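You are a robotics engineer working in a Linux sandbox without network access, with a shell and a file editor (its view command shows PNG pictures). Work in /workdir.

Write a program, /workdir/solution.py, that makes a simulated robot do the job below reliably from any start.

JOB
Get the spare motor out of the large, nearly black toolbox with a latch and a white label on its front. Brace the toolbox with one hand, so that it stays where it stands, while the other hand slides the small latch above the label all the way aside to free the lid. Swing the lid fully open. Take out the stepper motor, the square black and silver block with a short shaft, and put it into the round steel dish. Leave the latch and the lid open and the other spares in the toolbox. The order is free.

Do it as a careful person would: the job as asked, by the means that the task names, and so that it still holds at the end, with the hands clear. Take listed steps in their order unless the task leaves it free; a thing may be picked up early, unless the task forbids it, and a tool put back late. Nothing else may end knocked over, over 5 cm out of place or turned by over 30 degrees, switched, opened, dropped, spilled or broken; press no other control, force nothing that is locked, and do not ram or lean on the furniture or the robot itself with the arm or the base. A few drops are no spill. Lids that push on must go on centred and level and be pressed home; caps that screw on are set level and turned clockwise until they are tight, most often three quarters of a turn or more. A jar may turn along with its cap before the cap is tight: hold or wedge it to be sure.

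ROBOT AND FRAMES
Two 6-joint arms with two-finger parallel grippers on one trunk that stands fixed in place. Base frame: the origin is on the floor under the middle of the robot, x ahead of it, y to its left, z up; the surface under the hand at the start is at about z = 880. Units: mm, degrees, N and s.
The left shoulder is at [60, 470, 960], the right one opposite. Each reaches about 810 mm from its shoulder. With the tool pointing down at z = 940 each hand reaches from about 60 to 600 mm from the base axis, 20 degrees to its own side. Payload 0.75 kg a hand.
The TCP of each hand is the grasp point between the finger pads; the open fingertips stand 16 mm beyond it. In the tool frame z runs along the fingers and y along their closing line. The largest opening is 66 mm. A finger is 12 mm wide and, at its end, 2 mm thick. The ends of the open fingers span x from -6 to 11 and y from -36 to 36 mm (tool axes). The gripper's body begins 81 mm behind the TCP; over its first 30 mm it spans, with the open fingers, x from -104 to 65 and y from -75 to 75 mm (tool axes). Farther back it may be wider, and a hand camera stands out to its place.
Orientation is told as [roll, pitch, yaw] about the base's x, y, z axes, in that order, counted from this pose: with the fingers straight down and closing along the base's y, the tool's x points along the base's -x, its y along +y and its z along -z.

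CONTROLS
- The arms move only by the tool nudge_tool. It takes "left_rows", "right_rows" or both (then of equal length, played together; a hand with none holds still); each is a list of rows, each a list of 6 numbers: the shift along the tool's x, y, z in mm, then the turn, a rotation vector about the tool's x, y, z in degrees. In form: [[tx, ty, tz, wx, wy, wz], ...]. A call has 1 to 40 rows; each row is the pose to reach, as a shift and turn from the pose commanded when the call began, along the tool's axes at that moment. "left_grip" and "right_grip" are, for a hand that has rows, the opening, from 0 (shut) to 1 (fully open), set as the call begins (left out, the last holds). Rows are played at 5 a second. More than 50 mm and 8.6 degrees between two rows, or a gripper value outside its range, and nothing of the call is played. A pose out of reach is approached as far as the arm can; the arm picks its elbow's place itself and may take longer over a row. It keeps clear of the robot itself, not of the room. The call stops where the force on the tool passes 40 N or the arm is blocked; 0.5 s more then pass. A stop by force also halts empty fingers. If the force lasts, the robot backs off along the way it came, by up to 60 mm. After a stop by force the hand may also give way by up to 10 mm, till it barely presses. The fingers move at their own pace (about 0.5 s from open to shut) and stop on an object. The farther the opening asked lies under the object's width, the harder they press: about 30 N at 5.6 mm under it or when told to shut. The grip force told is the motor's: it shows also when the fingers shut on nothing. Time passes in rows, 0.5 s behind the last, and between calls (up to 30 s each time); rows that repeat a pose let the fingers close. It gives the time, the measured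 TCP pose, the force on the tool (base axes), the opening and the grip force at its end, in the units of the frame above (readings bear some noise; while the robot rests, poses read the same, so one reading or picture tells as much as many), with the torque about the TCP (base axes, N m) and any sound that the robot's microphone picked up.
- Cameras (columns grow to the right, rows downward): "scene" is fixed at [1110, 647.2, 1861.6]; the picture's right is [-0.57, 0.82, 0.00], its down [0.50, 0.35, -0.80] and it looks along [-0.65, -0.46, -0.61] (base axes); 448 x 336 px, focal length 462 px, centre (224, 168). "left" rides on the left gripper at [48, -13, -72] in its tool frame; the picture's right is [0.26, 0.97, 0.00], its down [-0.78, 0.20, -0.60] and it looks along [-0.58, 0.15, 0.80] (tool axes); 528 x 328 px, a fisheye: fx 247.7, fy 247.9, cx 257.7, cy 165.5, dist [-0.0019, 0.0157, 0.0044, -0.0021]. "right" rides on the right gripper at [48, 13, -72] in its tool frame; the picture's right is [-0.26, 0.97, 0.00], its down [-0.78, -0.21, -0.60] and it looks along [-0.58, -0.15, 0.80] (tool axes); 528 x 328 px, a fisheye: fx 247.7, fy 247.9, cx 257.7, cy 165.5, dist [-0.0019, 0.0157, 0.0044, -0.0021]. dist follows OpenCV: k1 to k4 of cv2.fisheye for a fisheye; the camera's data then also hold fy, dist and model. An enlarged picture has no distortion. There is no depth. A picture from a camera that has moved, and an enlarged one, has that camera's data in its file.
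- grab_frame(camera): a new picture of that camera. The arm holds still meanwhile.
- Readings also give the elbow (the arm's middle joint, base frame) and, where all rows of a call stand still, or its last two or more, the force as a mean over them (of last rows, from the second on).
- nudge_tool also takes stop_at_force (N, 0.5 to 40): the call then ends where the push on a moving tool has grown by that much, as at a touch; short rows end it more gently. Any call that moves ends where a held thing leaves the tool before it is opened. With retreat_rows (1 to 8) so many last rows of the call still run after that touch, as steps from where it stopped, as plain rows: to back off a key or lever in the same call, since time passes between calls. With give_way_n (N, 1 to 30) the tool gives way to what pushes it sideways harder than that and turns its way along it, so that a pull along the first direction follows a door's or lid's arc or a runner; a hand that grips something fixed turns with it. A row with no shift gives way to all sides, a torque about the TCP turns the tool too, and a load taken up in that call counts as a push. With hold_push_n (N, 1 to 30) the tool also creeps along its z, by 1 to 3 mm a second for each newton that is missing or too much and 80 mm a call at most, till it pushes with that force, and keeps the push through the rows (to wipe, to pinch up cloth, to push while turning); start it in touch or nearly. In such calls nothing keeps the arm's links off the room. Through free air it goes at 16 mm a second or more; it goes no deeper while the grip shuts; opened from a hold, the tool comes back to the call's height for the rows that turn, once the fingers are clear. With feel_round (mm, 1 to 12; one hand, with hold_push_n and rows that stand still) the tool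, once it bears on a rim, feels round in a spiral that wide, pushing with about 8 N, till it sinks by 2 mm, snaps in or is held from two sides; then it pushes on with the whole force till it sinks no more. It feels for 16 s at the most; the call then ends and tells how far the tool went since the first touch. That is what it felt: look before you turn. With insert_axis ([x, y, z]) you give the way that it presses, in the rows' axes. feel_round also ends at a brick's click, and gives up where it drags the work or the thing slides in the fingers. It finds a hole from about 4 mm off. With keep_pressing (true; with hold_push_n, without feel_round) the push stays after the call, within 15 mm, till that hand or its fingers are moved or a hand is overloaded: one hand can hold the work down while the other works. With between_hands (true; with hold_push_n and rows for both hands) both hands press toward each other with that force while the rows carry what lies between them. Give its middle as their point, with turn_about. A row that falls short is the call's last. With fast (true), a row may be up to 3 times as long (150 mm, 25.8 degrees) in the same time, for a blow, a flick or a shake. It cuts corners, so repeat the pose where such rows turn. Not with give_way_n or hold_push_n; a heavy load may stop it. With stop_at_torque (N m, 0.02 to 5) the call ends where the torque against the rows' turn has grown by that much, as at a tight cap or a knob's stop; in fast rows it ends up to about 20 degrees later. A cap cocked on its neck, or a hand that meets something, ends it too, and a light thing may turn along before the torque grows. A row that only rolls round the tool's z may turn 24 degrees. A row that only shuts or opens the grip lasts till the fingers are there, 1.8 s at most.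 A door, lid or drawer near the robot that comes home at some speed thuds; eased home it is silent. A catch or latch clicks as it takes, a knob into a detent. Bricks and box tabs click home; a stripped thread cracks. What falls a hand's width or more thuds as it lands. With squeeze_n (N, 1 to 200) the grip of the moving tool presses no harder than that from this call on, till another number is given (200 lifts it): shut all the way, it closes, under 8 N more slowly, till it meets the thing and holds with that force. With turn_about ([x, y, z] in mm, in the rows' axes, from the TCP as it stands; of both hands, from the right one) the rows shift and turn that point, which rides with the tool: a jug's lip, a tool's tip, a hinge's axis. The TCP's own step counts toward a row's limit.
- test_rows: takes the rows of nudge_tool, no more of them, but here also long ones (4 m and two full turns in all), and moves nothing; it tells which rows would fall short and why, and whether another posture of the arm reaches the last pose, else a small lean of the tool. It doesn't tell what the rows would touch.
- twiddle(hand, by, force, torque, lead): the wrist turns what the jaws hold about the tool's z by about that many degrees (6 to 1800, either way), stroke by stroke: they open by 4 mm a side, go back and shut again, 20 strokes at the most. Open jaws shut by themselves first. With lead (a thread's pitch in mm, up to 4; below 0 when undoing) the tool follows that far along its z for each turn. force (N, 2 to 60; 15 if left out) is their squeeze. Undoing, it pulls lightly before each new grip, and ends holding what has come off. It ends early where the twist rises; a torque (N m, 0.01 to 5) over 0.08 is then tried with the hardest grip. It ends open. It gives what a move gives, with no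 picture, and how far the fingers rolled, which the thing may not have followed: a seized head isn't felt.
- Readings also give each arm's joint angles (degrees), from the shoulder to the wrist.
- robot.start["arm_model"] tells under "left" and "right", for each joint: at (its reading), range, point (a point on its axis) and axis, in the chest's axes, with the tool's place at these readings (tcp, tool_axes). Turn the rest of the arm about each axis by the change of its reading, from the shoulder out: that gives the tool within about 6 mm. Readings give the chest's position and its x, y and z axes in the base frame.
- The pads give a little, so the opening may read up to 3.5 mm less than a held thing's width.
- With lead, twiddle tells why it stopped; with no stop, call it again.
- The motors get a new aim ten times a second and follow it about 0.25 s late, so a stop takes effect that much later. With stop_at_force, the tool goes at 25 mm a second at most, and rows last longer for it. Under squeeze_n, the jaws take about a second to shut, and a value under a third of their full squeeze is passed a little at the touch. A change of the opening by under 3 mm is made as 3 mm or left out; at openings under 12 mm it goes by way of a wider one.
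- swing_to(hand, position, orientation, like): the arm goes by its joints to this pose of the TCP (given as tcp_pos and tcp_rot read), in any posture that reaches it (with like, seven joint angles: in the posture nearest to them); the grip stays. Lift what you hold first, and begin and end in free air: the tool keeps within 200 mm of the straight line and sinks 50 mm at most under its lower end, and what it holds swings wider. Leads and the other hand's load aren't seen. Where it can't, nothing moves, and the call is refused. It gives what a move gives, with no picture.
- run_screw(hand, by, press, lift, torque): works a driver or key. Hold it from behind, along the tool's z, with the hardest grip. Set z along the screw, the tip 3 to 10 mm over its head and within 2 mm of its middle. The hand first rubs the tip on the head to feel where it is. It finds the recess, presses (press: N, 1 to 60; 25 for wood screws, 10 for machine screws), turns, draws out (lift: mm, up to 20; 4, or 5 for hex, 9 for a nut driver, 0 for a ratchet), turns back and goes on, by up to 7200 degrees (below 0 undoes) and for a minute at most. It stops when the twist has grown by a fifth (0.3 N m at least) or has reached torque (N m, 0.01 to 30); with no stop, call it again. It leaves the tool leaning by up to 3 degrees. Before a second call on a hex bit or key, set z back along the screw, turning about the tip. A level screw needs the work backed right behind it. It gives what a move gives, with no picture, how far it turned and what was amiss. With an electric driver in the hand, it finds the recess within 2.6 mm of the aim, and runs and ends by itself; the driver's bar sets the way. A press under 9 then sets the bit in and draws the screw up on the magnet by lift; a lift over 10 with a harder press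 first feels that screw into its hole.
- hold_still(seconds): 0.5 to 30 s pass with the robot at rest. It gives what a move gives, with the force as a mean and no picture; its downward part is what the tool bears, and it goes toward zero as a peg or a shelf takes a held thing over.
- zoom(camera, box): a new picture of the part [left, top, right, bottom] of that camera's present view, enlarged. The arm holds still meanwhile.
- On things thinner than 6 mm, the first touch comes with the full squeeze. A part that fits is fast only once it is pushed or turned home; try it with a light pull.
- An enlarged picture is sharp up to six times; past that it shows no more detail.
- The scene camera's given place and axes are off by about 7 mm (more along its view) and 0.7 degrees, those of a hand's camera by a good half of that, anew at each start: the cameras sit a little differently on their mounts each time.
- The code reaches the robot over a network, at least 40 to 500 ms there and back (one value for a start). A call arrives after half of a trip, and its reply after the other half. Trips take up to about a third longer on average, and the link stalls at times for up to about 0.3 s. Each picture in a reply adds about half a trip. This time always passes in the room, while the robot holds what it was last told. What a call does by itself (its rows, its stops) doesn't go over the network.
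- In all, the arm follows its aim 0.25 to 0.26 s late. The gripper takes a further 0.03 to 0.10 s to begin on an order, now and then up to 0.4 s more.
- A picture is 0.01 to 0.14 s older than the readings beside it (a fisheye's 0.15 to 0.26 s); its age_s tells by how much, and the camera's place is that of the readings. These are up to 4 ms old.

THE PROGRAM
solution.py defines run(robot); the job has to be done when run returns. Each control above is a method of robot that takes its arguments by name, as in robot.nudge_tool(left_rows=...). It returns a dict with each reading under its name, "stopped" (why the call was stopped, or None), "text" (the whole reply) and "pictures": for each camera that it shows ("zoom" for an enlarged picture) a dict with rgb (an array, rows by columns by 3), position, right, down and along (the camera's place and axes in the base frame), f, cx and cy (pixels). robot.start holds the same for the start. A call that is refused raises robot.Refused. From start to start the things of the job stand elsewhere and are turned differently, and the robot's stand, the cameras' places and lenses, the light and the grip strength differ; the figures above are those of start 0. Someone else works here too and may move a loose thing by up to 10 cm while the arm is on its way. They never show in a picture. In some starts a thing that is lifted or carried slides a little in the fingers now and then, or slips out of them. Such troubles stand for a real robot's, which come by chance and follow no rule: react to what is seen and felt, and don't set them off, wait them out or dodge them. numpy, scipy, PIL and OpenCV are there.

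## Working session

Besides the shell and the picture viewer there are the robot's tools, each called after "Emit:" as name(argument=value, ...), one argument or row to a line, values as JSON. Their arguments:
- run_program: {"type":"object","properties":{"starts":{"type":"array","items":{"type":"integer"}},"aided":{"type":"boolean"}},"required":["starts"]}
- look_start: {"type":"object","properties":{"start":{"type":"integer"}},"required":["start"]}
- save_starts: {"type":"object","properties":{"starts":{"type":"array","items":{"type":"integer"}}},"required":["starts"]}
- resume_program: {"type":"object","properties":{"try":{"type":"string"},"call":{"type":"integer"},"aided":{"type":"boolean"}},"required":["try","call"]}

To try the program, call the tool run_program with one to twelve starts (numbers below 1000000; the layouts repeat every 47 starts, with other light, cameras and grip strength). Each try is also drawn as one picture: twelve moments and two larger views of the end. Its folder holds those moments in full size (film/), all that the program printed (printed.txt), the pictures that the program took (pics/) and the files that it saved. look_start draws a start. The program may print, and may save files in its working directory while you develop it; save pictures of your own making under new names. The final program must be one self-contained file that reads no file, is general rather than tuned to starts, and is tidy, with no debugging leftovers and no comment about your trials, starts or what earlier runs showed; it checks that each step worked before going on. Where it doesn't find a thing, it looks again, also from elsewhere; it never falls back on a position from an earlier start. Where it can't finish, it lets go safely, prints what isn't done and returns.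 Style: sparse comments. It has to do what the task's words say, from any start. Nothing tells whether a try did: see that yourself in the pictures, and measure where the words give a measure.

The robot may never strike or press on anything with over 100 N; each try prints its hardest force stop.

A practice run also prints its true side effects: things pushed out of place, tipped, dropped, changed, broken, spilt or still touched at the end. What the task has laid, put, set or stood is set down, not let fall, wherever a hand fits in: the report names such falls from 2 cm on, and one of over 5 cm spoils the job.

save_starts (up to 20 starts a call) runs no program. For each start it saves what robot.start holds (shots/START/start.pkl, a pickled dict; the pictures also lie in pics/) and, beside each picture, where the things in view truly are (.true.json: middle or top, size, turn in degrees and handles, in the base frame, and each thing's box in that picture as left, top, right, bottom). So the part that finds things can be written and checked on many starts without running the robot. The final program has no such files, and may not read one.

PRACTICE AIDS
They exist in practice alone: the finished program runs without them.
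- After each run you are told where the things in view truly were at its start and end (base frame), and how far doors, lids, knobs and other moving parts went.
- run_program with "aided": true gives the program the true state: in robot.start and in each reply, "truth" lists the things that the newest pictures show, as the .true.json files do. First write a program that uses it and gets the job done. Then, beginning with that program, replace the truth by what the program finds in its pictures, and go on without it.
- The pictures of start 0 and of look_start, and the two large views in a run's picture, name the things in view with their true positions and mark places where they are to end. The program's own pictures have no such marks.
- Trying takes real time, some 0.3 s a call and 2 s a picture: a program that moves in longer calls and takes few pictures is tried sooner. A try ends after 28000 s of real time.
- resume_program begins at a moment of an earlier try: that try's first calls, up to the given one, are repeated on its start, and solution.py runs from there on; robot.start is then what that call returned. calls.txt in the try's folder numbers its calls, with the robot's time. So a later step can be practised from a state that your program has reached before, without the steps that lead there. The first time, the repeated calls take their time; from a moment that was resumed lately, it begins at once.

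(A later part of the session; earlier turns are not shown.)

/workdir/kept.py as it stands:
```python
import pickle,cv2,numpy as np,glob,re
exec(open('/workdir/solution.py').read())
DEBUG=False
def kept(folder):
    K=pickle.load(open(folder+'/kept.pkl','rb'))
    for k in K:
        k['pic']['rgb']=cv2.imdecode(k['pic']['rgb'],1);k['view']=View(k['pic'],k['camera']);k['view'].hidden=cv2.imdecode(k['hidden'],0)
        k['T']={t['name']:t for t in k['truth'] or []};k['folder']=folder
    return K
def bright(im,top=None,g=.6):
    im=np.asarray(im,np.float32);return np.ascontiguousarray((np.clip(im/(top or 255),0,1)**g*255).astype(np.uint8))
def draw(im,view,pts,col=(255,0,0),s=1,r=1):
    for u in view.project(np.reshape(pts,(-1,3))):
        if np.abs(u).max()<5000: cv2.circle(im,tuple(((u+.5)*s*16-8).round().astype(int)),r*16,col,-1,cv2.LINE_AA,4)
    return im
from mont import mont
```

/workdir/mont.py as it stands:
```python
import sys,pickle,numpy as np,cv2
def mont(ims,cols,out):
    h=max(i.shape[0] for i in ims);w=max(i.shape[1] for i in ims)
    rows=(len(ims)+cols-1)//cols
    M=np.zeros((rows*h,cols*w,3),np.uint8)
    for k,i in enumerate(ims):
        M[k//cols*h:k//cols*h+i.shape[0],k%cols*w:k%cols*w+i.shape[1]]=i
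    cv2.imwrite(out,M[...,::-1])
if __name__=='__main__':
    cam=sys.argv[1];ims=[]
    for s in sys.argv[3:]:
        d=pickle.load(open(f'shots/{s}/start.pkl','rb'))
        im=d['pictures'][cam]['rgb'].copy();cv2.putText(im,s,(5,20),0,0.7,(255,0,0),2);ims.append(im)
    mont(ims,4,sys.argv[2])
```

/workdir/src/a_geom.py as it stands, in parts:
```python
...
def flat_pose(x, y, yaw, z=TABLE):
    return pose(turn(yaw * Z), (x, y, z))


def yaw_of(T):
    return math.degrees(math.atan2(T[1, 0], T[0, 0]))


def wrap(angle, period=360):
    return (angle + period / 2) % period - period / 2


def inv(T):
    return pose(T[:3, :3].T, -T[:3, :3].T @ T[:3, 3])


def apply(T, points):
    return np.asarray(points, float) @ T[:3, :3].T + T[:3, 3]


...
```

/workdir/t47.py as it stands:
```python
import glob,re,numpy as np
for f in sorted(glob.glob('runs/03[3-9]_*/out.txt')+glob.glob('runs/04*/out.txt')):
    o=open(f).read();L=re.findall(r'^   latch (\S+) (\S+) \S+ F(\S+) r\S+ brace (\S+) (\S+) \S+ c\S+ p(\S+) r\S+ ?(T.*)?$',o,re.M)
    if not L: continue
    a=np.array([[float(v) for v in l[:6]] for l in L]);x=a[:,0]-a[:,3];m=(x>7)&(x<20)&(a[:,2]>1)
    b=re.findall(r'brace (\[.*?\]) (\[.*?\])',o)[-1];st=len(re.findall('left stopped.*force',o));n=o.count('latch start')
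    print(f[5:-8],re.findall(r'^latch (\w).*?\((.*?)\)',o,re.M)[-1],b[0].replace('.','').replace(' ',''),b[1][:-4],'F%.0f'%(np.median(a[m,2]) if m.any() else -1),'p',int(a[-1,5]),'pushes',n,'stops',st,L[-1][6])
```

Emit:
run_program(
  starts=[320,327,330,282,319,312,316,321,291,311],
  aided=true,
)

```text
start 320: the program ran to its end; ended at 317 s after 219 calls; force stops 3, the hardest at 40 N; side effects: none; picture: runs/043_start320/film.png
truly, at the start (base frame, mm): spares case middle [561.0, 20.0, 924.0], turned 30.0 degrees; spares case latch middle [597.0, -41.0, 965.0], slid to 0.0 (shut 0.0, open 26.0); spares case lid middle [560.0, 22.0, 977.0], turned to -0.0 degrees (shut 0.0, open 96.0); steel parts dish middle [298.0, 104.0, 901.0], turned -8.0 degrees; glass wash jar middle [540.0, 470.0, 925.0], turned -90.0 degrees; frame corner middle [506.0, 300.0, 889.0], turned -90.0 degrees; wire brush middle [540.0, 690.0, 900.0], turned -87.0 degrees; empty spool middle [655.0, 535.0, 903.0], turned -82.0 degrees
truly, at the end (base frame, mm): spares case middle [559.0, 25.0, 924.0], turned 33.0 degrees; spares case latch middle [619.0, -20.0, 965.0], slid to 26.0 (shut 0.0, open 26.0); spares case lid middle [512.0, 97.0, 1034.0], turned to 96.0 degrees (shut 0.0, open 96.0); stepper motor middle [295.0, 103.0, 923.0], turned 71.0 degrees; steel parts dish middle [298.0, 104.0, 901.0], turned -8.0 degrees; glass wash jar middle [540.0, 470.0, 925.0], turned -90.0 degrees; frame corner middle [506.0, 300.0, 889.0], turned -90.0 degrees; wire brush middle [540.0, 690.0, 900.0], turned -87.0 degrees; empty spool middle [655.0, 535.0, 903.0], turned -82.0 degrees
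truly, parts that move: spares case latch slides from 0 (shut) to 26 (open) mm: 0 at the start, 0 to 26 on the way, 26 at the end; spares case lid turns from 0 (shut) to 96 (open) degrees: -0 at the start, -0 to 96 on the way, 96 at the end; frame corner screw turns from 0 (shut) to 1440 (open) degrees: 0 at the start, 0 to 0 on the way, 0 at the end; filament dryer dial turns from 0 (shut) to 180 (open) degrees: 0 at the start, 0 to 0 on the way, 0 at the end; printer menu dial turns from 0 (shut) to 240 (open) degrees: 0 at the start, 0 to 0 on the way, 0 at the end; printer door turns from 0 (shut) to 100 (open) degrees: 57.1 at the start, 57.1 to 57.1 on the way, 57.1 at the end; side camera turns from -40 (shut) to 40 (open) degrees: -0 at the start, -0 to -0 on the way, -0 at the end
Done: the toolbox is open and the motor is in the dish.

start 327: the program ran to its end; ended at 361 s after 193 calls; force stops 1, the hardest at 40 N; side effects: none; picture: runs/043_start327/film.png
truly, at the start (base frame, mm): spares case middle [406.0, -31.0, 924.0], turned 5.0 degrees; spares case latch middle [412.0, -102.0, 965.0], slid to 0.0 (shut 0.0, open 26.0); spares case lid middle [405.0, -29.0, 977.0], turned to -0.0 degrees (shut 0.0, open 96.0); steel parts dish middle [317.0, 326.0, 901.0], turned -175.0 degrees; glass wash jar middle [540.0, 470.0, 925.0], turned -90.0 degrees; frame corner middle [480.0, 300.0, 889.0], turned -90.0 degrees; wire brush middle [540.0, 690.0, 900.0], turned -87.0 degrees; empty spool middle [655.0, 535.0, 903.0], turned -82.0 degrees
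truly, at the end (base frame, mm): spares case middle [407.0, -26.0, 924.0], turned 6.0 degrees; spares case latch middle [441.0, -93.0, 965.0], slid to 26.0 (shut 0.0, open 26.0); spares case lid middle [397.0, 60.0, 1034.0], turned to 96.0 degrees (shut 0.0, open 96.0); stepper motor middle [320.0, 327.0, 923.0], turned 103.0 degrees; steel parts dish middle [317.0, 326.0, 901.0], turned -175.0 degrees; frame corner screw middle [449.0, 322.0, 902.0], turned to 0.0 degrees (shut 0.0, open 1440.0); glass wash jar middle [540.0, 470.0, 925.0], turned -90.0 degrees; frame corner middle [480.0, 300.0, 889.0], turned -90.0 degrees; wire brush middle [540.0, 690.0, 900.0], turned -87.0 degrees; empty spool middle [655.0, 535.0, 903.0], turned -82.0 degrees
truly, parts that move: spares case latch slides from 0 (shut) to 26 (open) mm: 0 at the start, 0 to 26 on the way, 26 at the end; spares case lid turns from 0 (shut) to 96 (open) degrees: -0 at the start, -0 to 96 on the way, 96 at the end; frame corner screw turns from 0 (shut) to 1440 (open) degrees: 0 at the start, 0 to 0 on the way, 0 at the end; printer door turns from 0 (shut) to 100 (open) degrees: 57.1 at the start, 57.1 to 57.1 on the way, 57.1 at the end; printer menu dial turns from 0 (shut) to 240 (open) degrees: 0 at the start, 0 to 0 on the way, 0 at the end; filament dryer dial turns from 0 (shut) to 180 (open) degrees: 0 at the start, 0 to 0 on the way, 0 at the end
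Done: the toolbox is open and the motor is in the dish.

start 330: the program ran to its end; ended at 381 s after 221 calls; force stops 6, the hardest at 40 N; side effects: none; picture: runs/043_start330/film.png
truly, at the start (base frame, mm): spares case middle [512.0, -112.0, 924.0], turned 0.0 degrees; spares case latch middle [512.0, -183.0, 965.0], slid to 0.0 (shut 0.0, open 26.0); spares case lid middle [512.0, -109.0, 977.0], turned to -0.0 degrees (shut 0.0, open 96.0); steel parts dish middle [473.0, 213.0, 901.0], turned -2.0 degrees; glass wash jar middle [540.0, 470.0, 925.0], turned -90.0 degrees; wire brush middle [540.0, 690.0, 900.0], turned -87.0 degrees; frame corner middle [607.0, 300.0, 889.0], turned -90.0 degrees; empty spool middle [655.0, 535.0, 903.0], turned -82.0 degrees
truly, at the end (base frame, mm): spares case middle [510.0, -97.0, 924.0], turned 1.0 degrees; spares case latch middle [537.0, -167.0, 965.0], slid to 26.0 (shut 0.0, open 26.0); spares case lid middle [508.0, -11.0, 1034.0], turned to 96.0 degrees (shut 0.0, open 96.0); stepper motor middle [474.0, 217.0, 923.0], turned 57.0 degrees; steel parts dish middle [473.0, 213.0, 901.0], turned -2.0 degrees; glass wash jar middle [540.0, 470.0, 925.0], turned -90.0 degrees; wire brush middle [540.0, 690.0, 900.0], turned -87.0 degrees; frame corner screw middle [576.0, 322.0, 902.0], turned to 0.0 degrees (shut 0.0, open 1440.0); frame corner middle [607.0, 300.0, 889.0], turned -90.0 degrees; empty spool middle [655.0, 535.0, 903.0], turned -82.0 degrees
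truly, parts that move: spares case latch slides from 0 (shut) to 26 (open) mm: 0 at the start, 0 to 26 on the way, 26 at the end; spares case lid turns from 0 (shut) to 96 (open) degrees: -0 at the start, -0 to 96 on the way, 96 at the end; frame corner screw turns from 0 (shut) to 1440 (open) degrees: 0 at the start, 0 to 0 on the way, 0 at the end; printer door turns from 0 (shut) to 100 (open) degrees: 57.1 at the start, 57.1 to 57.1 on the way, 57.1 at the end; printer menu dial turns from 0 (shut) to 240 (open) degrees: 0 at the start, 0 to 0 on the way, 0 at the end; left belt tension knob turns from 0 (shut) to 180 (open) degrees: 180 at the start, 180 to 180 on the way, 180 at the end; side camera turns from -40 (shut) to 40 (open) degrees: -0 at the start, -0 to -0 on the way, -0 at the end; filament dryer dial turns from 0 (shut) to 180 (open) degrees: 0 at the start, 0 to 0 on the way, 0 at the end
Done: the toolbox is open and the motor is in the dish.

start 282: the program ran to its end; ended at 205 s after 128 calls; force stops 0; side effects: none; picture: runs/043_start282/film.png
truly, at the start (base frame, mm): spares case middle [454.0, -78.0, 924.0], turned -74.0 degrees; spares case latch middle [386.0, -98.0, 965.0], slid to 0.0 (shut 0.0, open 26.0); spares case lid middle [456.0, -77.0, 977.0], turned to -0.0 degrees (shut 0.0, open 96.0); steel parts dish middle [320.0, 214.0, 901.0], turned -56.0 degrees; glass wash jar middle [540.0, 520.0, 925.0], turned -90.0 degrees; frame corner middle [551.0, 289.0, 889.0], turned -90.0 degrees; wire brush middle [540.0, 740.0, 900.0], turned -87.0 degrees
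truly, at the end (base frame, mm): spares case middle [456.0, -80.0, 924.0], turned -73.0 degrees; spares case latch middle [396.0, -125.0, 965.0], slid to 26.0 (shut 0.0, open 26.0); spares case lid middle [538.0, -55.0, 1034.0], turned to 96.0 degrees (shut 0.0, open 96.0); stepper motor middle [321.0, 213.0, 923.0], turned -64.0 degrees; steel parts dish middle [320.0, 214.0, 901.0], turned -56.0 degrees; glass wash jar middle [540.0, 520.0, 925.0], turned -90.0 degrees; frame corner screw middle [520.0, 311.0, 902.0], turned to -0.0 degrees (shut 0.0, open 1440.0); frame corner middle [551.0, 289.0, 889.0], turned -90.0 degrees; wire brush middle [540.0, 740.0, 900.0], turned -87.0 degrees
truly, parts that move: spares case latch slides from 0 (shut) to 26 (open) mm: 0 at the start, 0 to 26 on the way, 26 at the end; spares case lid turns from 0 (shut) to 96 (open) degrees: -0 at the start, -0 to 96 on the way, 96 at the end; frame corner screw turns from 0 (shut) to 1440 (open) degrees: -0 at the start, -0 to -0 on the way, -0 at the end; left belt tension knob turns from 0 (shut) to 180 (open) degrees: 180 at the start, 180 to 180 on the way, 180 at the end; side camera turns from -40 (shut) to 40 (open) degrees: -0 at the start, -0 to -0 on the way, -0 at the end
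Done: the toolbox is open and the motor is in the dish.

start 319: the program ran to its end; ended at 247 s after 128 calls; force stops 0; side effects: none; picture: runs/043_start319/film.png
truly, at the start (base frame, mm): spares case middle [445.0, -52.0, 924.0], turned -53.0 degrees; spares case latch middle [389.0, -95.0, 965.0], slid to 0.0 (shut 0.0, open 26.0); spares case lid middle [447.0, -51.0, 977.0], turned to -0.0 degrees (shut 0.0, open 96.0); steel parts dish middle [427.0, 349.0, 901.0], turned -13.0 degrees; glass wash jar middle [540.0, 520.0, 925.0], turned -90.0 degrees; wire brush middle [540.0, 740.0, 900.0], turned -87.0 degrees
truly, at the end (base frame, mm): spares case middle [457.0, -58.0, 924.0], turned -50.0 degrees; spares case latch middle [419.0, -124.0, 965.0], slid to 26.0 (shut 0.0, open 26.0); spares case lid middle [523.0, -3.0, 1034.0], turned to 96.0 degrees (shut 0.0, open 96.0); stepper motor middle [428.0, 348.0, 923.0], turned -9.0 degrees; steel parts dish middle [427.0, 349.0, 901.0], turned -13.0 degrees; glass wash jar middle [540.0, 520.0, 925.0], turned -90.0 degrees; wire brush middle [540.0, 740.0, 900.0], turned -87.0 degrees; frame corner screw middle [640.0, 372.0, 902.0], turned to -0.0 degrees (shut 0.0, open 1440.0)
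truly, parts that move: spares case latch slides from 0 (shut) to 26 (open) mm: 0 at the start, 0 to 26 on the way, 26 at the end; spares case lid turns from 0 (shut) to 96 (open) degrees: -0 at the start, -0 to 96 on the way, 96 at the end; frame corner screw turns from 0 (shut) to 1440 (open) degrees: -0 at the start, -0 to -0 on the way, -0 at the end; printer door turns from 0 (shut) to 100 (open) degrees: 57.1 at the start, 57.1 to 57.1 on the way, 57.1 at the end; filament dryer dial turns from 0 (shut) to 180 (open) degrees: 0 at the start, 0 to 0 on the way, 0 at the end; filament dryer lid turns from 0 (shut) to 105 (open) degrees: -0 at the start, -0 to -0 on the way, -0 at the end
Done: the toolbox is open and the motor is in the dish.

start 312: the program ran to its end; ended at 570 s after 230 calls; force stops 0; side effects: none; picture: runs/043_start312/film.png
truly, at the start (base frame, mm): spares case middle [369.0, -143.0, 924.0], turned -95.0 degrees; spares case latch middle [299.0, -137.0, 965.0], slid to 0.0 (shut 0.0, open 26.0); spares case lid middle [372.0, -143.0, 977.0], turned to -0.0 degrees (shut 0.0, open 96.0); steel parts dish middle [434.0, 95.0, 901.0], turned 31.0 degrees; glass wash jar middle [590.0, 520.0, 925.0], turned -90.0 degrees
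truly, at the end (base frame, mm): spares case middle [371.0, -147.0, 924.0], turned -93.0 degrees; spares case latch middle [299.0, -169.0, 965.0], slid to 26.0 (shut 0.0, open 26.0); spares case lid middle [457.0, -152.0, 1034.0], turned to 95.9 degrees (shut 0.0, open 96.0); stepper motor middle [444.0, 102.0, 923.0], turned -148.0 degrees; steel parts dish middle [434.0, 95.0, 901.0], turned 31.0 degrees; glass wash jar middle [590.0, 520.0, 925.0], turned -90.0 degrees; frame corner screw middle [570.0, 245.0, 902.0], turned to 0.0 degrees (shut 0.0, open 1440.0); frame corner middle [601.0, 223.0, 889.0], turned -90.0 degrees
truly, parts that move: spares case latch slides from 0 (shut) to 26 (open) mm: 0 at the start, 0 to 26 on the way, 26 at the end; spares case lid turns from 0 (shut) to 96 (open) degrees: -0 at the start, -0 to 96 on the way, 95.9 at the end; frame corner screw turns from 0 (shut) to 1440 (open) degrees: 0 at the start, 0 to 0 on the way, 0 at the end
Setback: the motor is not in the fingers|Setback: the motor is not where it was|Setback: the motor is not where it was|Setback: found no way to take the motor|Done: the toolbox is open and the motor is in the dish.

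start 316: the program ran to its end; ended at 336 s after 193 calls; force stops 0; side effects: none; picture: runs/043_start316/film.png
truly, at the start (base frame, mm): spares case middle [510.0, -55.0, 924.0], turned -121.0 degrees; spares case latch middle [449.0, -19.0, 965.0], slid to 0.0 (shut 0.0, open 26.0); spares case lid middle [512.0, -56.0, 977.0], turned to -0.0 degrees (shut 0.0, open 96.0); steel parts dish middle [453.0, 342.0, 901.0], turned 154.0 degrees; glass wash jar middle [540.0, 520.0, 925.0], turned -90.0 degrees; wire brush middle [540.0, 740.0, 900.0], turned -87.0 degrees; frame corner middle [647.0, 350.0, 889.0], turned -90.0 degrees
truly, at the end (base frame, mm): spares case middle [514.0, -59.0, 924.0], turned -121.0 degrees; spares case latch middle [440.0, -45.0, 965.0], slid to 26.0 (shut 0.0, open 26.0); spares case lid middle [588.0, -103.0, 1034.0], turned to 96.0 degrees (shut 0.0, open 96.0); stepper motor middle [454.0, 342.0, 923.0], turned -83.0 degrees; steel parts dish middle [453.0, 342.0, 901.0], turned 154.0 degrees; glass wash jar middle [540.0, 520.0, 925.0], turned -90.0 degrees; frame corner screw middle [616.0, 372.0, 902.0], turned to -0.0 degrees (shut 0.0, open 1440.0); wire brush middle [540.0, 740.0, 900.0], turned -87.0 degrees; frame corner middle [647.0, 350.0, 889.0], turned -90.0 degrees
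truly, parts that move: spares case latch slides from 0 (shut) to 26 (open) mm: 0 at the start, 0 to 26 on the way, 26 at the end; spares case lid turns from 0 (shut) to 96 (open) degrees: -0 at the start, -0 to 96 on the way, 96 at the end; frame corner screw turns from 0 (shut) to 1440 (open) degrees: -0 at the start, -0 to -0 on the way, -0 at the end; left belt tension knob turns from 0 (shut) to 180 (open) degrees: 180 at the start, 180 to 180 on the way, 180 at the end; side camera turns from -40 (shut) to 40 (open) degrees: -0 at the start, -0 to -0 on the way, -0 at the end; printer door turns from 0 (shut) to 100 (open) degrees: 57.1 at the start, 57.1 to 57.1 on the way, 57.1 at the end; filament dryer dial turns from 0 (shut) to 180 (open) degrees: 0 at the start, 0 to 0 on the way, 0 at the end; filament dryer lid turns from 0 (shut) to 105 (open) degrees: -0 at the start, -0 to -0 on the way, -0 at the end
Setback: stopped in row 6 (right hand): the held thing left |Done: the toolbox is open and the motor is in the dish.

start 321: the program ran to its end; ended at 199 s after 125 calls; force stops 0; side effects: none; picture: runs/043_start321/film.png
truly, at the start (base frame, mm): spares case middle [423.0, 47.0, 924.0], turned 180.0 degrees; spares case latch middle [424.0, 118.0, 965.0], slid to 0.0 (shut 0.0, open 26.0); spares case lid middle [424.0, 44.0, 977.0], turned to -0.0 degrees (shut 0.0, open 96.0); steel parts dish middle [332.0, 311.0, 901.0], turned -142.0 degrees; glass wash jar middle [540.0, 570.0, 925.0], turned -90.0 degrees; frame corner middle [551.0, 350.0, 889.0], turned -90.0 degrees
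truly, at the end (base frame, mm): spares case middle [421.0, 47.0, 924.0], turned -179.0 degrees; spares case latch middle [395.0, 118.0, 965.0], slid to 26.0 (shut 0.0, open 26.0); spares case lid middle [422.0, -39.0, 1034.0], turned to 96.0 degrees (shut 0.0, open 96.0); stepper motor middle [334.0, 306.0, 923.0], turned 171.0 degrees; steel parts dish middle [332.0, 311.0, 901.0], turned -142.0 degrees; frame corner screw middle [520.0, 372.0, 902.0], turned to -0.0 degrees (shut 0.0, open 1440.0); glass wash jar middle [540.0, 570.0, 925.0], turned -90.0 degrees; frame corner middle [551.0, 350.0, 889.0], turned -90.0 degrees; wire brush middle [540.0, 790.0, 900.0], turned -87.0 degrees
truly, parts that move: spares case latch slides from 0 (shut) to 26 (open) mm: 0 at the start, 0 to 26 on the way, 26 at the end; spares case lid turns from 0 (shut) to 96 (open) degrees: -0 at the start, -0 to 96 on the way, 96 at the end; frame corner screw turns from 0 (shut) to 1440 (open) degrees: -0 at the start, -0 to -0 on the way, -0 at the end; filament dryer dial turns from 0 (shut) to 180 (open) degrees: 0 at the start, 0 to 0 on the way, 0 at the end; printer door turns from 0 (shut) to 100 (open) degrees: 57.1 at the start, 57.1 to 57.1 on the way, 57.1 at the end
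Done: the toolbox is open and the motor is in the dish.

start 291: the program ran to its end; ended at 428 s after 216 calls; force stops 0; side effects: none; picture: runs/043_start291/film.png
truly, at the start (base frame, mm): spares case middle [499.0, -89.0, 924.0], turned -91.0 degrees; spares case latch middle [428.0, -88.0, 965.0], slid to 0.0 (shut 0.0, open 26.0); spares case lid middle [502.0, -89.0, 977.0], turned to -0.0 degrees (shut 0.0, open 96.0); steel parts dish middle [466.0, 303.0, 901.0], turned -125.0 degrees; glass wash jar middle [590.0, 570.0, 925.0], turned -90.0 degrees; frame corner middle [654.0, 400.0, 889.0], turned -90.0 degrees
truly, at the end (base frame, mm): spares case middle [502.0, -90.0, 924.0], turned -90.0 degrees; spares case latch middle [431.0, -116.0, 965.0], slid to 26.0 (shut 0.0, open 26.0); spares case lid middle [587.0, -90.0, 1034.0], turned to 95.3 degrees (shut 0.0, open 96.0); stepper motor middle [462.0, 315.0, 911.0], turned -175.0 degrees; steel parts dish middle [466.0, 303.0, 901.0], turned -125.0 degrees; glass wash jar middle [590.0, 570.0, 925.0], turned -90.0 degrees; frame corner middle [654.0, 400.0, 889.0], turned -90.0 degrees
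truly, parts that move: spares case latch slides from 0 (shut) to 26 (open) mm: 0 at the start, 0 to 26 on the way, 26 at the end; spares case lid turns from 0 (shut) to 96 (open) degrees: -0 at the start, -0 to 95.3 on the way, 95.3 at the end; frame corner screw turns from 0 (shut) to 1440 (open) degrees: 0 at the start, 0 to 0 on the way, 0 at the end; left belt tension knob turns from 0 (shut) to 180 (open) degrees: 180 at the start, 180 to 180 on the way, 180 at the end; side camera turns from -40 (shut) to 40 (open) degrees: -0 at the start, -0 to -0 on the way, -0 at the end; printer door turns from 0 (shut) to 100 (open) degrees: 57.1 at the start, 57.1 to 57.1 on the way, 57.1 at the end; filament dryer dial turns from 0 (shut) to 180 (open) degrees: 0 at the start, 0 to 0 on the way, 0 at the end
Setback: stopped in row 4 (right hand): the held thing left |Setback: stopped in row 9 (left hand): the held thing left t|Done: the toolbox is open and the motor is in the dish.

start 311: the program ran to its end; ended at 431 s after 222 calls; force stops 0; side effects: none; picture: runs/043_start311/film.png
truly, at the start (base frame, mm): spares case middle [433.0, -102.0, 924.0], turned -58.0 degrees; spares case latch middle [373.0, -140.0, 965.0], slid to 0.0 (shut 0.0, open 26.0); spares case lid middle [435.0, -101.0, 977.0], turned to -0.0 degrees (shut 0.0, open 96.0); steel parts dish middle [372.0, 242.0, 901.0], turned 93.0 degrees; frame corner middle [466.0, 400.0, 889.0], turned -90.0 degrees; glass wash jar middle [540.0, 570.0, 925.0], turned -90.0 degrees
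truly, at the end (base frame, mm): spares case middle [436.0, -96.0, 924.0], turned -59.0 degrees; spares case latch middle [388.0, -154.0, 965.0], slid to 26.0 (shut 0.0, open 26.0); spares case lid middle [510.0, -52.0, 1034.0], turned to 96.0 degrees (shut 0.0, open 96.0); stepper motor middle [374.0, 239.0, 923.0], turned 167.0 degrees; steel parts dish middle [372.0, 242.0, 901.0], turned 93.0 degrees; frame corner middle [466.0, 400.0, 889.0], turned -90.0 degrees; glass wash jar middle [540.0, 570.0, 925.0], turned -90.0 degrees
truly, parts that move: spares case latch slides from 0 (shut) to 26 (open) mm: 0 at the start, 0 to 26 on the way, 26 at the end; spares case lid turns from 0 (shut) to 96 (open) degrees: -0 at the start, -0 to 96 on the way, 96 at the end; frame corner screw turns from 0 (shut) to 1440 (open) degrees: 0 at the start, 0 to 0 on the way, 0 at the end; printer door turns from 0 (shut) to 100 (open) degrees: 57.1 at the start, 57.1 to 57.1 on the way, 57.1 at the end; side camera turns from -40 (shut) to 40 (open) degrees: -0 at the start, -0 to -0 on the way, -0 at the end; filament dryer dial turns from 0 (shut) to 180 (open) degrees: 0 at the start, 0 to 0 on the way, 0 at the end
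Setback: the motor is not in the fingers|Setback: stopped in row 4 (left hand): the held thing left t|Done: the toolbox is open and the motor is in the dish.
```

```bash
cd /workdir && python3 t47.py | tail -20; for s in 312 291 311; do echo "--- $s"; grep -v '^   latch' runs/043_start$s/out.txt | sed -n '/== seek/,$p' | grep -v 'sight\|dish right\|dish left\|label\|^plan\|^==\|outline' | cut -c1-120; done
```

```text
042_start233 ('r', '78, 37, 0') [-7536-90] [ 50 -32  F4 p 28 pushes 1 stops 0 T 2 -0 0 L26.0
042_start236 ('r', '57, 31, 0') [-603290] [-72 -22  F7 p 24 pushes 1 stops 3 T 0 5 1 L26.0
042_start237 ('r', '71, 37, 0') [-6836-90] [ 50 -32  F6 p 28 pushes 1 stops 0 T 7 -2 4 L26.0
042_start240 ('r', '85, 37, 0') [3828-90] [-80 -32  F12 p 28 pushes 1 stops 0 T 4 4 4 L26.0
042_start259 ('l', '85, 44, 0') [2103690] [ 50 -22  F7 p 28 pushes 1 stops 0 T -0 1 0 L26.0
042_start260 ('r', '78, 37, 0') [-5536-90] [-50 -32  F7 p 26 pushes 1 stops 1 T 1 -5 2 L26.0
042_start268 ('r', '64, 25, 0') [1028-90] [-72 -42  F13 p 28 pushes 1 stops 0 T 1 1 1 L26.0
042_start273 ('r', '36, 18, 0') [-7436-90] [  0 -22  F2 p 26 pushes 3 stops 4 T 0 4 2 L26.0
042_start276 ('l', '78, 31, 0') [23345-90] [  0 -22  F8 p 28 pushes 1 stops 0 T 0 1 0 L26.0
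042_start283 ('r', '71, 37, 0') [-613290] [-80 -22  F6 p 28 pushes 1 stops 5 T 2 6 2 L26.0
043_start282 ('r', '78, 37, 0') [436-90] [-72 -42  F14 p 28 pushes 1 stops 0 T 3 0 1 L26.0
043_start291 ('r', '85, 31, 0') [2536-90] [-72 -42  F14 p 28 pushes 1 stops 0 T 1 2 1 L26.0
043_start311 ('r', '71, 37, 0') [-1936-90] [-72 -42  F17 p 28 pushes 1 stops 0 T 0 2 1 L26.0
043_start312 ('r', '78, 37, 0') [1632-90] [-72 -42  F14 p 28 pushes 1 stops 0 T 4 2 2 L26.0
043_start316 ('l', '85, 37, 0') [1984590] [ 50 -22  F7 p 28 pushes 1 stops 0 T 3 2 1 L26.0
043_start319 ('r', '71, 37, 0') [-645-90] [-72 -42  F14 p 28 pushes 1 stops 0 T 10 2 4 L26.0
043_start320 ('r', '36, 25, 0') [-5736-90] [  0 -22  F8 p 23 pushes 2 stops 3 T 2 4 3 L26.0
043_start321 ('l', '78, 31, 0') [-1033690] [ 50 -32  F15 p 28 pushes 1 stops 0 T 2 -2 1 L26.0
043_start327 ('r', '78, 37, 0') [-7536-90] [ 50 -32  F11 p 27 pushes 1 stops 1 T 2 3 2 L26.0
043_start330 ('r', '57, 31, 0') [-6232-90] [-87 -22  F13 p 25 pushes 1 stops 6 T -1 14 2 L26.0
--- 312
  anchor right [-18.1   8.6  -4.5] [ 1.9  0.7 -3.2] 21 4
  motor 0.98 0 [-83.1 -19.   34.1] 6
  body 0.73 [-81.3 -18.7  39. ]
pick right 22.0 (94, 65, 0) 8.8
  anchor right [12.3  9.2  7.7] [-1.3  2.5 -2.3] 20 6
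  motor 0.92 2 [-93.2 -19.5  31.8] 3
  shift [  0.1 -12.    7.2] 2.1
  motor 0.94 3 [-87.2 -18.7  40.5] 8
  shift [-0.3 -6.  -1.5] -2.2
  at grasp [ 1.5 -0.5  0.1]
  width 0.0
Setback: the motor is not in the fingers
SURVEY box [ 363. -148.] -94 dish [438.  71.] lid 96.0
  anchor right [-18.7   7.7  -4.3] [ 2.1  0.8 -3.3] 21 4
  motor 0.74 0 [-93.3 -19.9  34.7] 3
  body 0.74 [-91.5 -19.6  39. ]
pick right 22.0 (85, 55, -8) 4.6
  anchor right [12.8 -9.3 13.4] [ 1.8  2.2 -1.5] 12 7
  motor 0.07 0 [-77.4  23.4  39.9] -41
  motor 0.08 0 [-83.8 -48.5  44.2] -41
Setback: the motor is not where it was
SURVEY box [ 362. -148.] -94 dish [437.  73.] lid 96.0
  anchor right [-18.8   7.5  -5.8] [ 2.1  0.9 -3.4] 21 4
  motor 0.74 0 [-93.4 -19.9  33.5] 3
  body 0.76 [-91.5 -19.6  39. ]
pick right 22.0 (85, 55, -8) 4.6
  anchor right [12.3 -9.1 15.1] [ 1.8  2.2 -1.4] 12 7
  motor 0.08 0 [-74.9  18.5  38.9] -22
  motor 0.1 0 [-99.1 -49.2  40.2] -18
Setback: the motor is not where it was
SURVEY box [ 357. -152.] -95 dish [434.  67.] lid 96.0
  anchor right [-19.3  -2.6  -0.2] [ 3.3  1.5 -4.7] 19 6
  motor 0.45 0 [-128.    39.2   36.3] 0
  anchor right [ 8.5 -5.4  6.3] [1.4 2.3 1.1] 19 7
  motor 0.42 0 [-34.3  38.9   5.6] 2
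  motor 0.45 90 [-126.6  -43.7   20.2] 1
  motor 0.7 20 [-148.3   47.1   53.4] 4
Setback: found no way to take the motor
SURVEY box [ 358. -152.] -94 dish [433.  66.] lid 96.0
  anchor right [-18.4  -2.4   2.5] [ 3.4  2.5 -4.5] 19 6
  motor 0.78 1 [-93.4 -21.5  40.5] 3
  body 0.62 [-92.8 -26.5  39. ]
pick right 22.0 (95, 65, 0) 8.5
  anchor right [ 8.6  5.6 -2.4] [ 2.2 -0.1 -0.9] 13 8
  motor 0.28 0 [-97.  -18.3  40.5] -6
  motor 0.53 0 [-97.1 -16.4  39.3] 4
  shift [-5.3 -3.3 -0.3] -1.1
  at grasp [-0.2 -0.2  1.3]
  width 4.2
  carry 35 [[348, -69, 1006], [348, -39, 1036], [348, -9, 1036], [378, 21, 1006], [408, 51, 1006], [433, 66, 999]]
  dish 0.63 [-3. 30.  9.]
put (32, 50, 0) [421.  91. 950.]
  down [1.3 0.4 9.9] 4.2
  dish 0.89 [ -1. -17.   0.]
  motor 0.98 0 [-247.1   63.3   60. ] 35
Done: the toolbox is open and the motor is in the dish.
--- 291
  anchor right [-0.1  9.7 -4.3] [-0.2  1.7 -2.4] 11 3
  motor 0.98 0 [-83.7 -17.1  31.8] 5
  body 0.49 [-81.1 -22.5  39. ]
pick right 16.0 (86, 59, 170) 8.2
  anchor right [ 5.6 -8.4 11. ] [2.7 1.9 0.8] 8 5
  motor 0.98 0 [-83.9 -21.7  40.8] 6
  shift [ 4.6 -0.2 -1.8] -0.9
  motor 0.98 0 [-84.9 -17.   40.5] 5
  shift [-0.1 -1.3 -1.5] -0.6
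  at grasp [1.1 0.2 2.4]
  width 4.3
REPLY right stopped in row 4 (right hand): the held thing left the tool; the commanded pose is now the measured one None
Setback: stopped in row 4 (right hand): the held thing left the tool; the commanded pose is now the measured one
SURVEY box [505. -88.] -89 dish [467. 319.] lid 96.0
  anchor right [-2.2  5.9 -2.2] [ 0.6  1.6 -1.5] 7 2
  motor 0.98 1 [-76.4   0.9  35.6] -8
  body 0.7 [-74.8  -5.8  39. ]
pick right 22.0 (76, 55, 0) 7.4
  anchor right [ 6.4 -2.2 11.4] [ 1.   2.1 -0.6] 10 5
  motor 0.94 1 [-76.4  -1.8  39.6] -9
  shift [ 2.7  0.1 -0.6] 0.5
  motor 0.94 1 [-78.7   2.1  41.2] -8
  shift [-1.2 -2.3 -2.2] -0.5
  at grasp [1.8 0.4 2.5]
  width 4.1
put (37, 55, 0) [365.  98. 937.]
  carry 23 [[506, -17, 1008], [476, 13, 1038], [446, 43, 1038], [416, 73, 1008], [368, 100, 973]]
  down [ 1.7  1.6 11.7] 4.3
  motor 0.98 1 [-192.8 -133.2   37.1] 39
pick left 58.0 (40, 90, 180) 11.0
  motor 0.98 0 [-189.9 -136.4   34.7] 39
  shift [3.6 3.4 1.3] 0.3
  motor 0.98 0 [-191.2 -131.1   35.9] 39
  shift [-1.7  2.   0.1] 0.3
  at grasp [ 0.3 -0.9 -0.3]
  width 34.3
  carry 14 [[370, 105, 942], [370, 135, 942], [370, 165, 942], [370, 195, 942], [370, 225, 972], [400, 255, 1002], [430,
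REPLY left stopped in row 9 (left hand): the held thing left the tool; the commanded pose is now the measured one None 0
Setback: stopped in row 9 (left hand): the held thing left the tool; the commanded pose is now the measured one
SURVEY box [505. -86.] -89 dish [471. 300.] lid 96.0
  dish 0.86 [-6. 13.  1.]
  motor 0.72 90 [-361.9 -159.5   21.1] 28
pick left 58.0 (29, 90, 180) 23.0
  motor 0.98 90 [-361.2 -159.1   18.5] 29
  shift [-1.   1.4 -0.4] -0.4
  motor 0.98 90 [-361.1 -158.8   17.3] 28
  shift [-1.3  1.5  0.7] 0.0
  at grasp [-0.1  0.7  0.7]
  width 37.5
  carry 12 [[348, 261, 943], [378, 261, 973], [408, 291, 1003], [465, 313, 994]]
  dish 0.74 [-2. -2. -4.]
put (3, 90, 180) [460. 311. 930.]
  down [ 0.7 -0.8  1.9] 37.5
  dish 0.9 [  1.  -3. -19.]
  motor 0.84 90 [-416.2  -47.1   29.2] 2
Done: the toolbox is open and the motor is in the dish.
--- 311
  anchor right [6.1 1.1 5.1] [ 2.4  1.  -1.3] 8 3
  motor 0.98 0 [-83.1 -21.6  40.9] 6
  body 0.73 [-83.4 -21.6  39. ]
pick right 22.0 (133, 65, 0) 7.3
  anchor right [0.5 2.9 0.7] [ 0.4 -0.2  0.1] 10 3
  motor 0.94 0 [-85.  -21.6  39.3] 6
  shift [ 0.7 -1.4 -0.3] -0.2
  motor 0.94 0 [-84.4 -20.2  38.9] 6
  shift [-0.7 -1.6  0.1] -0.1
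  at grasp [0.1 0.5 1.1]
  width 0.0
Setback: the motor is not in the fingers
SURVEY box [445. -94.] -59 dish [374. 224.] lid 96.0
  anchor right [6.6 1.9 5.1] [ 2.4  0.9 -1.1] 9 3
  motor 0.92 0 [-91.5 -23.3  39.9] -11
  body 0.72 [-91.6 -23.2  39. ]
pick right 22.0 (134, 65, 0) 7.6
  anchor right [2.4 2.2 1.4] [ 0.2  0.8 -0. ] 12 3
  motor 0.24 0 [-86.4  21.8  28. ] 10
  motor 0.55 0 [-89.6 -22.8  39.6] -10
  shift [-1.3  1.6 -0.6] 0.1
  at grasp [-0.6  0.3  1.5]
  width 4.3
put (9, 65, 0) [316.  60. 937.]
  carry 40 [[389, -32, 1001], [359, -32, 1031], [329, -2, 1031], [299, 28, 1001], [318, 60, 973]]
  down [1.6 0.8 9.5] 4.3
  motor 0.98 0 [-196.   -23.1   42.4] 37
pick left 22.0 (-107, 85, 0) 40.5
  motor 0.98 1 [-190.4  -42.5   36.1] 39
  shift [15.3 16.3 -0.1] -2.1
  motor 0.98 1 [-198.6  -19.    34.2] 37
  shift [-0.5 -2.8  1.8] -0.3
  at grasp [-1.3  0.1 -1.6]
  width 4.3
REPLY left stopped in row 4 (left hand): the held thing left the tool; the commanded pose is now the measured one None 0
Setback: stopped in row 4 (left hand): the held thing left the tool; the commanded pose is now the measured one
SURVEY box [440. -99.] -60 dish [374. 224.] lid 96.0
  motor 0.98 0 [-194.   -31.2   31.4] 32
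pick left 58.0 (-27, 90, 0) 11.0
  motor 0.98 0 [-200.6  -37.4   34.1] 33
  shift [ 7.9 -3.5  1.9] -1.1
  motor 0.98 0 [-194.6  -31.    36.3] 33
  shift [-0.7 -1.5 -0.3] -0.1
  at grasp [-1.2  0.5 -1.5]
  width 34.4
  carry 11 [[313, 53, 940], [313, 83, 940], [313, 113, 970], [343, 143, 1000], [343, 173, 1000], [374, 224, 994]]
  dish 0.8 [ 7. 12.  1.]
put (-11, 90, 0) [384. 235. 918.]
  down [ 0.9 -1.5  0.9] 34.4
  dish 0.86 [ 2. -5. -1.]
  motor 0.98 1 [-310.2  117.    52.7] -42
Done: the toolbox is open and the motor is in the dish.
```

```bash
cd /workdir && cat > t52.py <<'EOF'
from kept import *
import sys
for f in sys.argv[1:]:
    K=kept('runs/'+f);print(f);box=None;n=0
    for i,k in enumerate(K):
        c=k['T'].get('spares case')
        if c: box=flat_pose(*c['centre'][:2],c['yaw'])
        m=k['T'].get('stepper motor')
        if k['stage'] in('seek','pick') and m and n<9:
            n+=1;print(' ',i,k['stage'],k['hand'],apply(inv(box),m['centre']).round(1),m['yaw'],round(wrap(m['yaw']-yaw_of(box),90)),'box',c and (c['centre'],c['yaw']),'q',k['qs'][0].round())
EOF
python3 t52.py 043_start312 043_start311 042_start259; grep -v '^   latch' runs/042_start259/out.txt | sed -n '/== seek/,$p' | grep -v 'sight\|dish right\|dish left\|label\|^plan\|^==\|outline' | cut -c1-120 | head -22
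```

```text
043_start312
  25 seek right [-84.  -20.4  32. ] -87.0 6 box ([371.0, -148.0, 924.0], -93.0) q [ 59.   1.  87. -34.  61. 142.]
  26 seek right [-84.  -20.4  32. ] -87.0 6 box ([371.0, -148.0, 924.0], -93.0) q [ 59.   1.  87. -34.  61. 142.]
  27 pick right [-84.  -20.4  32. ] -87.0 6 box ([371.0, -148.0, 924.0], -93.0) q [  37.   10.   79.   20.   79. -107.]
  28 pick right [-84.  -20.4  32. ] -87.0 6 box ([371.0, -148.0, 924.0], -93.0) q [  37.   10.   79.   20.   79. -107.]
  29 pick right [-84.  -20.4  32. ] -87.0 6 box ([371.0, -148.0, 924.0], -93.0) q [  44.   10.   93.   20.   62. -107.]
  36 seek right [-93.  -20.9  32. ] -90.0 3 box ([371.0, -147.0, 924.0], -93.0) q [ 59.   0.  87. -34.  61. 142.]
  37 seek right [-93.  -20.9  32. ] -90.0 3 box ([371.0, -147.0, 924.0], -93.0) q [ 59.   0.  87. -34.  61. 142.]
  38 pick right [-93.  -20.9  32. ] -90.0 3 box ([371.0, -147.0, 924.0], -93.0) q [ 34.  -2. 100.  29.  64. -27.]
  39 pick right [-93.  -20.9  32. ] -90.0 3 box ([371.0, -147.0, 924.0], -93.0) q [ 34.  -2. 100.  29.  64. -27.]
043_start311
  23 seek right [-83.3 -22.3  32. ] -53.0 7 box ([437.0, -96.0, 924.0], -60.0) q [44. 11. 74.  7. 50. 81.]
  24 seek right [-83.3 -22.3  32. ] -53.0 7 box ([437.0, -96.0, 924.0], -60.0) q [44. 11. 74.  7. 50. 81.]
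  25 pick right [-83.3 -22.3  32. ] -53.0 7 box ([437.0, -96.0, 924.0], -60.0) q [ 36.  28.  55.  25.  93. -98.]
  26 pick right [-83.3 -22.3  32. ] -53.0 7 box ([437.0, -96.0, 924.0], -60.0) q [ 36.  28.  55.  25.  93. -98.]
  27 pick right [-83.3 -22.3  32. ] -53.0 7 box ([437.0, -96.0, 924.0], -60.0) q [ 41.  33.  56.  23.  90. -94.]
  34 seek right [-92.4 -24.   32. ] -70.0 -10 box ([437.0, -96.0, 924.0], -60.0) q [44. 12. 73.  6. 51. 81.]
  35 seek right [-92.4 -24.   32. ] -70.0 -10 box ([437.0, -96.0, 924.0], -60.0) q [44. 12. 73.  6. 51. 81.]
  36 pick right [-92.4 -24.   32. ] -70.0 -10 box ([437.0, -96.0, 924.0], -60.0) q [ 37.  29.  54.  25.  93. -98.]
  37 pick right [-92.4 -24.   32. ] -70.0 -10 box ([437.0, -96.0, 924.0], -60.0) q [ 37.  29.  54.  25.  93. -98.]
042_start259
  22 seek right [-83.8 -20.6  32. ] -130.0 6 box ([411.0, -140.0, 924.0], -136.0) q [46. 23. 48.  2. 93. 84.]
  23 seek right [-83.8 -20.6  32. ] -130.0 6 box ([411.0, -140.0, 924.0], -136.0) q [46. 23. 48.  2. 93. 84.]
  24 pick right [-83.8 -20.6  32. ] -130.0 6 box ([411.0, -140.0, 924.0], -136.0) q [ 43.  17.  71.   4.  74. -13.]
  25 pick right [-83.8 -20.6  32. ] -130.0 6 box ([411.0, -140.0, 924.0], -136.0) q [ 43.  17.  71.   4.  74. -13.]
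  26 pick right [-83.8 -20.6  32. ] -130.0 6 box ([411.0, -140.0, 924.0], -136.0) q [ 44.  24.  68.   4.  69. -12.]
  27 seek left [-111.4 -183.    29. ] -149.0 -13 box ([411.0, -140.0, 924.0], -136.0) q [ -1. -19.  91.   1. 109.  -0.]
  28 pick left [-111.4 -183.    29. ] -149.0 -13 box ([411.0, -140.0, 924.0], -136.0) q [ -1. -19.  91.   1. 109.  -1.]
  29 pick left [-111.4 -183.    29. ] -149.0 -13 box ([411.0, -140.0, 924.0], -136.0) q [ -1. -19.  91.   1. 109.  -0.]
  36 seek left [-183.5 -224.6   29. ] -140.0 -4 box ([411.0, -140.0, 924.0], -136.0) q [ -0. -20.  92.   1. 109.  -0.]
  anchor right [5.6 4.5 2. ] [ 0.3 -0.5  0.3] 7 1
  motor 0.98 0 [-83.1 -23.2  40. ] 5
  body 0.64 [-83.  -20.9  39. ]
pick right 22.0 (55, 70, 0) 6.5
  anchor right [ 1.2 -1.9 -0.6] [ 0.1 -0.1  1.1] 8 2
  motor 0.94 1 [-82.7 -21.8  40.2] 6
  shift [-0.7  1.3 -1.2] -0.8
  motor 0.95 1 [-83.1 -21.5  38. ] 5
  shift [-1.3  1.1  1. ] -0.0
  at grasp [ 0.1 -0.5  0. ]
  width 4.3
put (35, 62, 0) [365.  66. 939.]
  carry 13 [[462, -75, 1007], [432, -45, 1037], [402, -15, 1037], [372, 15, 1007], [370, 70, 975]]
  down [ 1.7  2.1 -2.4] 4.7
  motor 0.98 0 [-117.2 -183.5   36.1] -12
pick left 58.0 (34, 90, 0) 11.0
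  motor 0.98 1 [-114.9 -182.4   35.9] -12
  shift [0.8 2.6 0.1] -0.2
  motor 0.98 1 [-115.4 -183.7   34.2] -12
  shift [1.4 1.3 1.8] 0.1
  at grasp [0.3 0.8 0.8]
  width 0.0
```

```bash
cd /workdir && for s in 319 330; do sed -n '/^latch /,/== lid/p' runs/043_start$s/out.txt | cut -c1-105 | awk 'NR<14 || /REPLY|bear|start|offset/ || NR%2==0' | head -60; done
```

```text
latch right (71, 37, 0) brace [ -6.  45. -90.] [-72 -42 105]
  anchor right [-10.9   4.4  -3.1] [ 4.2  2.4 -0.6] 12 5
  outline 0.69
  anchor left [-13.5   4.8  17.5] [ 0.2 -0.1  0. ] 23 0
  brace [ -6.  45. -90.] [-72 -42 105]
  anchor right [-0.   0.6  1. ] [ 0.2 -0.2  0.1] 12 5
   bear 28 [ 2.7 -4.7 26.7] [-0.2  0.9 -0.8] T 0 0 0 L0.0
  anchor right [-0.  -0.2  0.4] [0.  0.  0.1] 12 5
  offset 0.25 T 0 0 0 L0.0
== latched
  latch start [ -6.7 -75.1  83.7] -0.1 1.97
   latch -6.6 -74.2 84.3 F2.1 r14 brace -0.4 0.5 -0.2 c3.0 p28 r32 T 0 0 0 L0.0
   latch -2.5 -72.9 84.6 F1.5 r14 brace -0.5 1.4 -0.2 c3.0 p28 r30 T -0 1 1 L0.0
   latch -2.1 -73.2 84.6 F3.1 r16 brace -0.6 1.4 -0.2 c3.0 p28 r30 T -1 2 1 L0.0
   latch -1.4 -73.3 86.4 F6.1 r9 brace -0.7 1.3 -0.2 c3.0 p28 r29 T -1 2 1 L0.0
   latch -1.3 -73.4 85.4 F9.4 r12 brace -0.6 1.4 -0.3 c3.0 p28 r28 T -1 2 1 L0.1
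   latch -1.0 -73.3 85.4 F12.6 r17 brace -0.6 1.4 -0.3 c3.0 p28 r28 T -1 2 1 L0.2
   latch 2.3 -73.0 85.4 F14.7 r22 brace -0.5 1.5 -0.3 c5.5 p28 r28 T -1 2 1 L3.2
   latch 12.3 -73.4 84.7 F14.3 r28 brace -0.5 1.3 -0.3 c5.5 p28 r29 T -1 2 1 L13.2
   latch 21.6 -73.5 84.4 F14.2 r26 brace -0.4 1.3 -0.3 c5.5 p28 r28 T -0 3 1 L22.6
   latch 25.2 -73.2 84.1 F16.3 r30 brace -0.4 1.3 -0.3 c5.5 p28 r28 T -0 3 1 L26.0
   latch 27.7 -73.7 84.1 F18.8 r30 brace -0.4 0.3 -0.4 c5.5 p28 r29 T 1 2 2 L26.0
  anchor right [-13.9  19.1  -0.1] [-0.  -0.  -4.4] 34 7
  offset 26.5 T 14 2 5 L26.0
== latched
== lid
latch right (57, 31, 0) brace [-61.  32. -90.] [-72 -32 105]
  anchor right [23.7 22.8 -8.2] [-2.5  0.1  6.9] 34 7
  outline 0.63
  anchor left [32.5 51.6 13.1] [0.  4.8 1.2] 62 5
  outline 0.57
  outline 0.43
  outline 0.66
  anchor left [ 20.2  28.7 -13.2] [ 0.6 -1.3  0.1] 38 1
  brace [-62.  32. -90.] [-87 -22 105]
  anchor right [0.2 0.6 1.1] [ 0.4 -0.2  0.3] 34 8
REPLY left stopped in row 2 (left hand): the force on the tool passed its limit at 40 N (the readings are
REPLY left stopped in row 2 (left hand): the force on the tool passed its limit at 40 N (the readings are
   bear 28 [ 3.2 -3.9 20.9] [-1.   2.3 -2.4] T 0 1 0 L0.0
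  anchor right [ 0.7 -0.9  0.3] [ 0.1 -0.   0.1] 33 8
  offset 0.5 T 0 1 0 L0.0
== latched
REPLY left stopped in row 2 (left hand): the force on the tool passed its limit at 40 N (the readings are
   bear 27 [ 5.5 -9.3 21.9] [-0.7  1.5 -1.7] T -2 2 -1 L0.0
  offset 0.5 T -2 2 -1 L-0.0
REPLY left stopped in row 2 (left hand): the force on the tool passed its limit at 40 N (the readings are
   bear 26 [-7.3 10.4 15.6] [-1.4  2.9 -1.5] T -3 5 -1 L-0.0
  anchor right [ 3.1 -2.1 -0.1] [-0.1 -0.   0.7] 35 9
  offset 0.5 T -3 5 -1 L0.0
== latched
REPLY left stopped in row 2 (left hand): the force on the tool passed its limit at 40 N (the readings are
   bear 25 [ 11.2 -17.6  25.2] [-0.2  1.3 -1.3] T -4 6 -1 L0.0
  offset 0.5 T -4 6 -1 L0.0
  latch start [ -7.1 -75.9  84.3] -0.2 0.9
   latch -2.7 -75.7 83.7 F0.1 r16 brace -0.4 0.8 -0.1 c3.0 p25 r20 T -4 7 -2 L0.0
   latch 0.1 -74.6 83.7 F0.7 r21 brace 0.1 1.3 -0.1 c3.0 p25 r20 T -4 8 -1 L0.0
   latch 1.9 -73.0 83.8 F3.1 r23 brace 1.2 1.8 -0.2 c3.0 p25 r25 T -3 10 0 L0.1
   latch 2.9 -71.7 84.1 F6.5 r25 brace 2.0 2.3 -0.4 c3.0 p25 r29 T -3 11 0 L0.2
   latch 4.3 -71.4 83.9 F10.5 r15 brace 2.4 2.5 -0.4 c5.4 p25 r35 T -3 12 1 L0.4
   latch 5.3 -71.4 85.1 F13.7 r22 brace 2.5 2.6 -0.4 c5.4 p25 r33 T -3 12 1 L1.0
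   latch 11.5 -71.0 85.0 F12.5 r26 brace 2.5 2.7 -0.4 c5.4 p25 r30 T -2 12 1 L7.5
   latch 16.3 -71.0 85.1 F12.8 r25 brace 2.6 2.8 -0.3 c5.4 p25 r29 T -2 12 1 L12.2
   latch 20.2 -71.0 85.2 F13.5 r27 brace 2.6 2.8 -0.3 c5.4 p25 r28 T -2 12 1 L16.0
   latch 24.8 -70.8 85.1 F13.7 r26 brace 2.5 2.8 -0.3 c5.4 p25 r26 T -2 12 1 L20.7
   latch 29.3 -70.6 85.5 F14.0 r26 brace 2.5 2.9 -0.3 c5.4 p25 r27 T -2 12 1 L25.0
   latch 31.3 -69.9 85.3 F16.6 r28 brace 2.0 3.2 -0.1 c8.1 p25 r22 T -2 13 1 L26.0
REPLY left stopped in row 2 (left hand): the force on the tool passed its limit at 40 N (the readings are
   bear 24 [-9.6 14.6 11.2] [-1.4  3.2 -1.8] T -2 15 1 L26.0
  anchor right [-6.5 -7.8 -0.5] [ 0.   0.  -2.3] 26 7
  offset 26.5 T -2 15 1 L26.0
== latched
== lid
```

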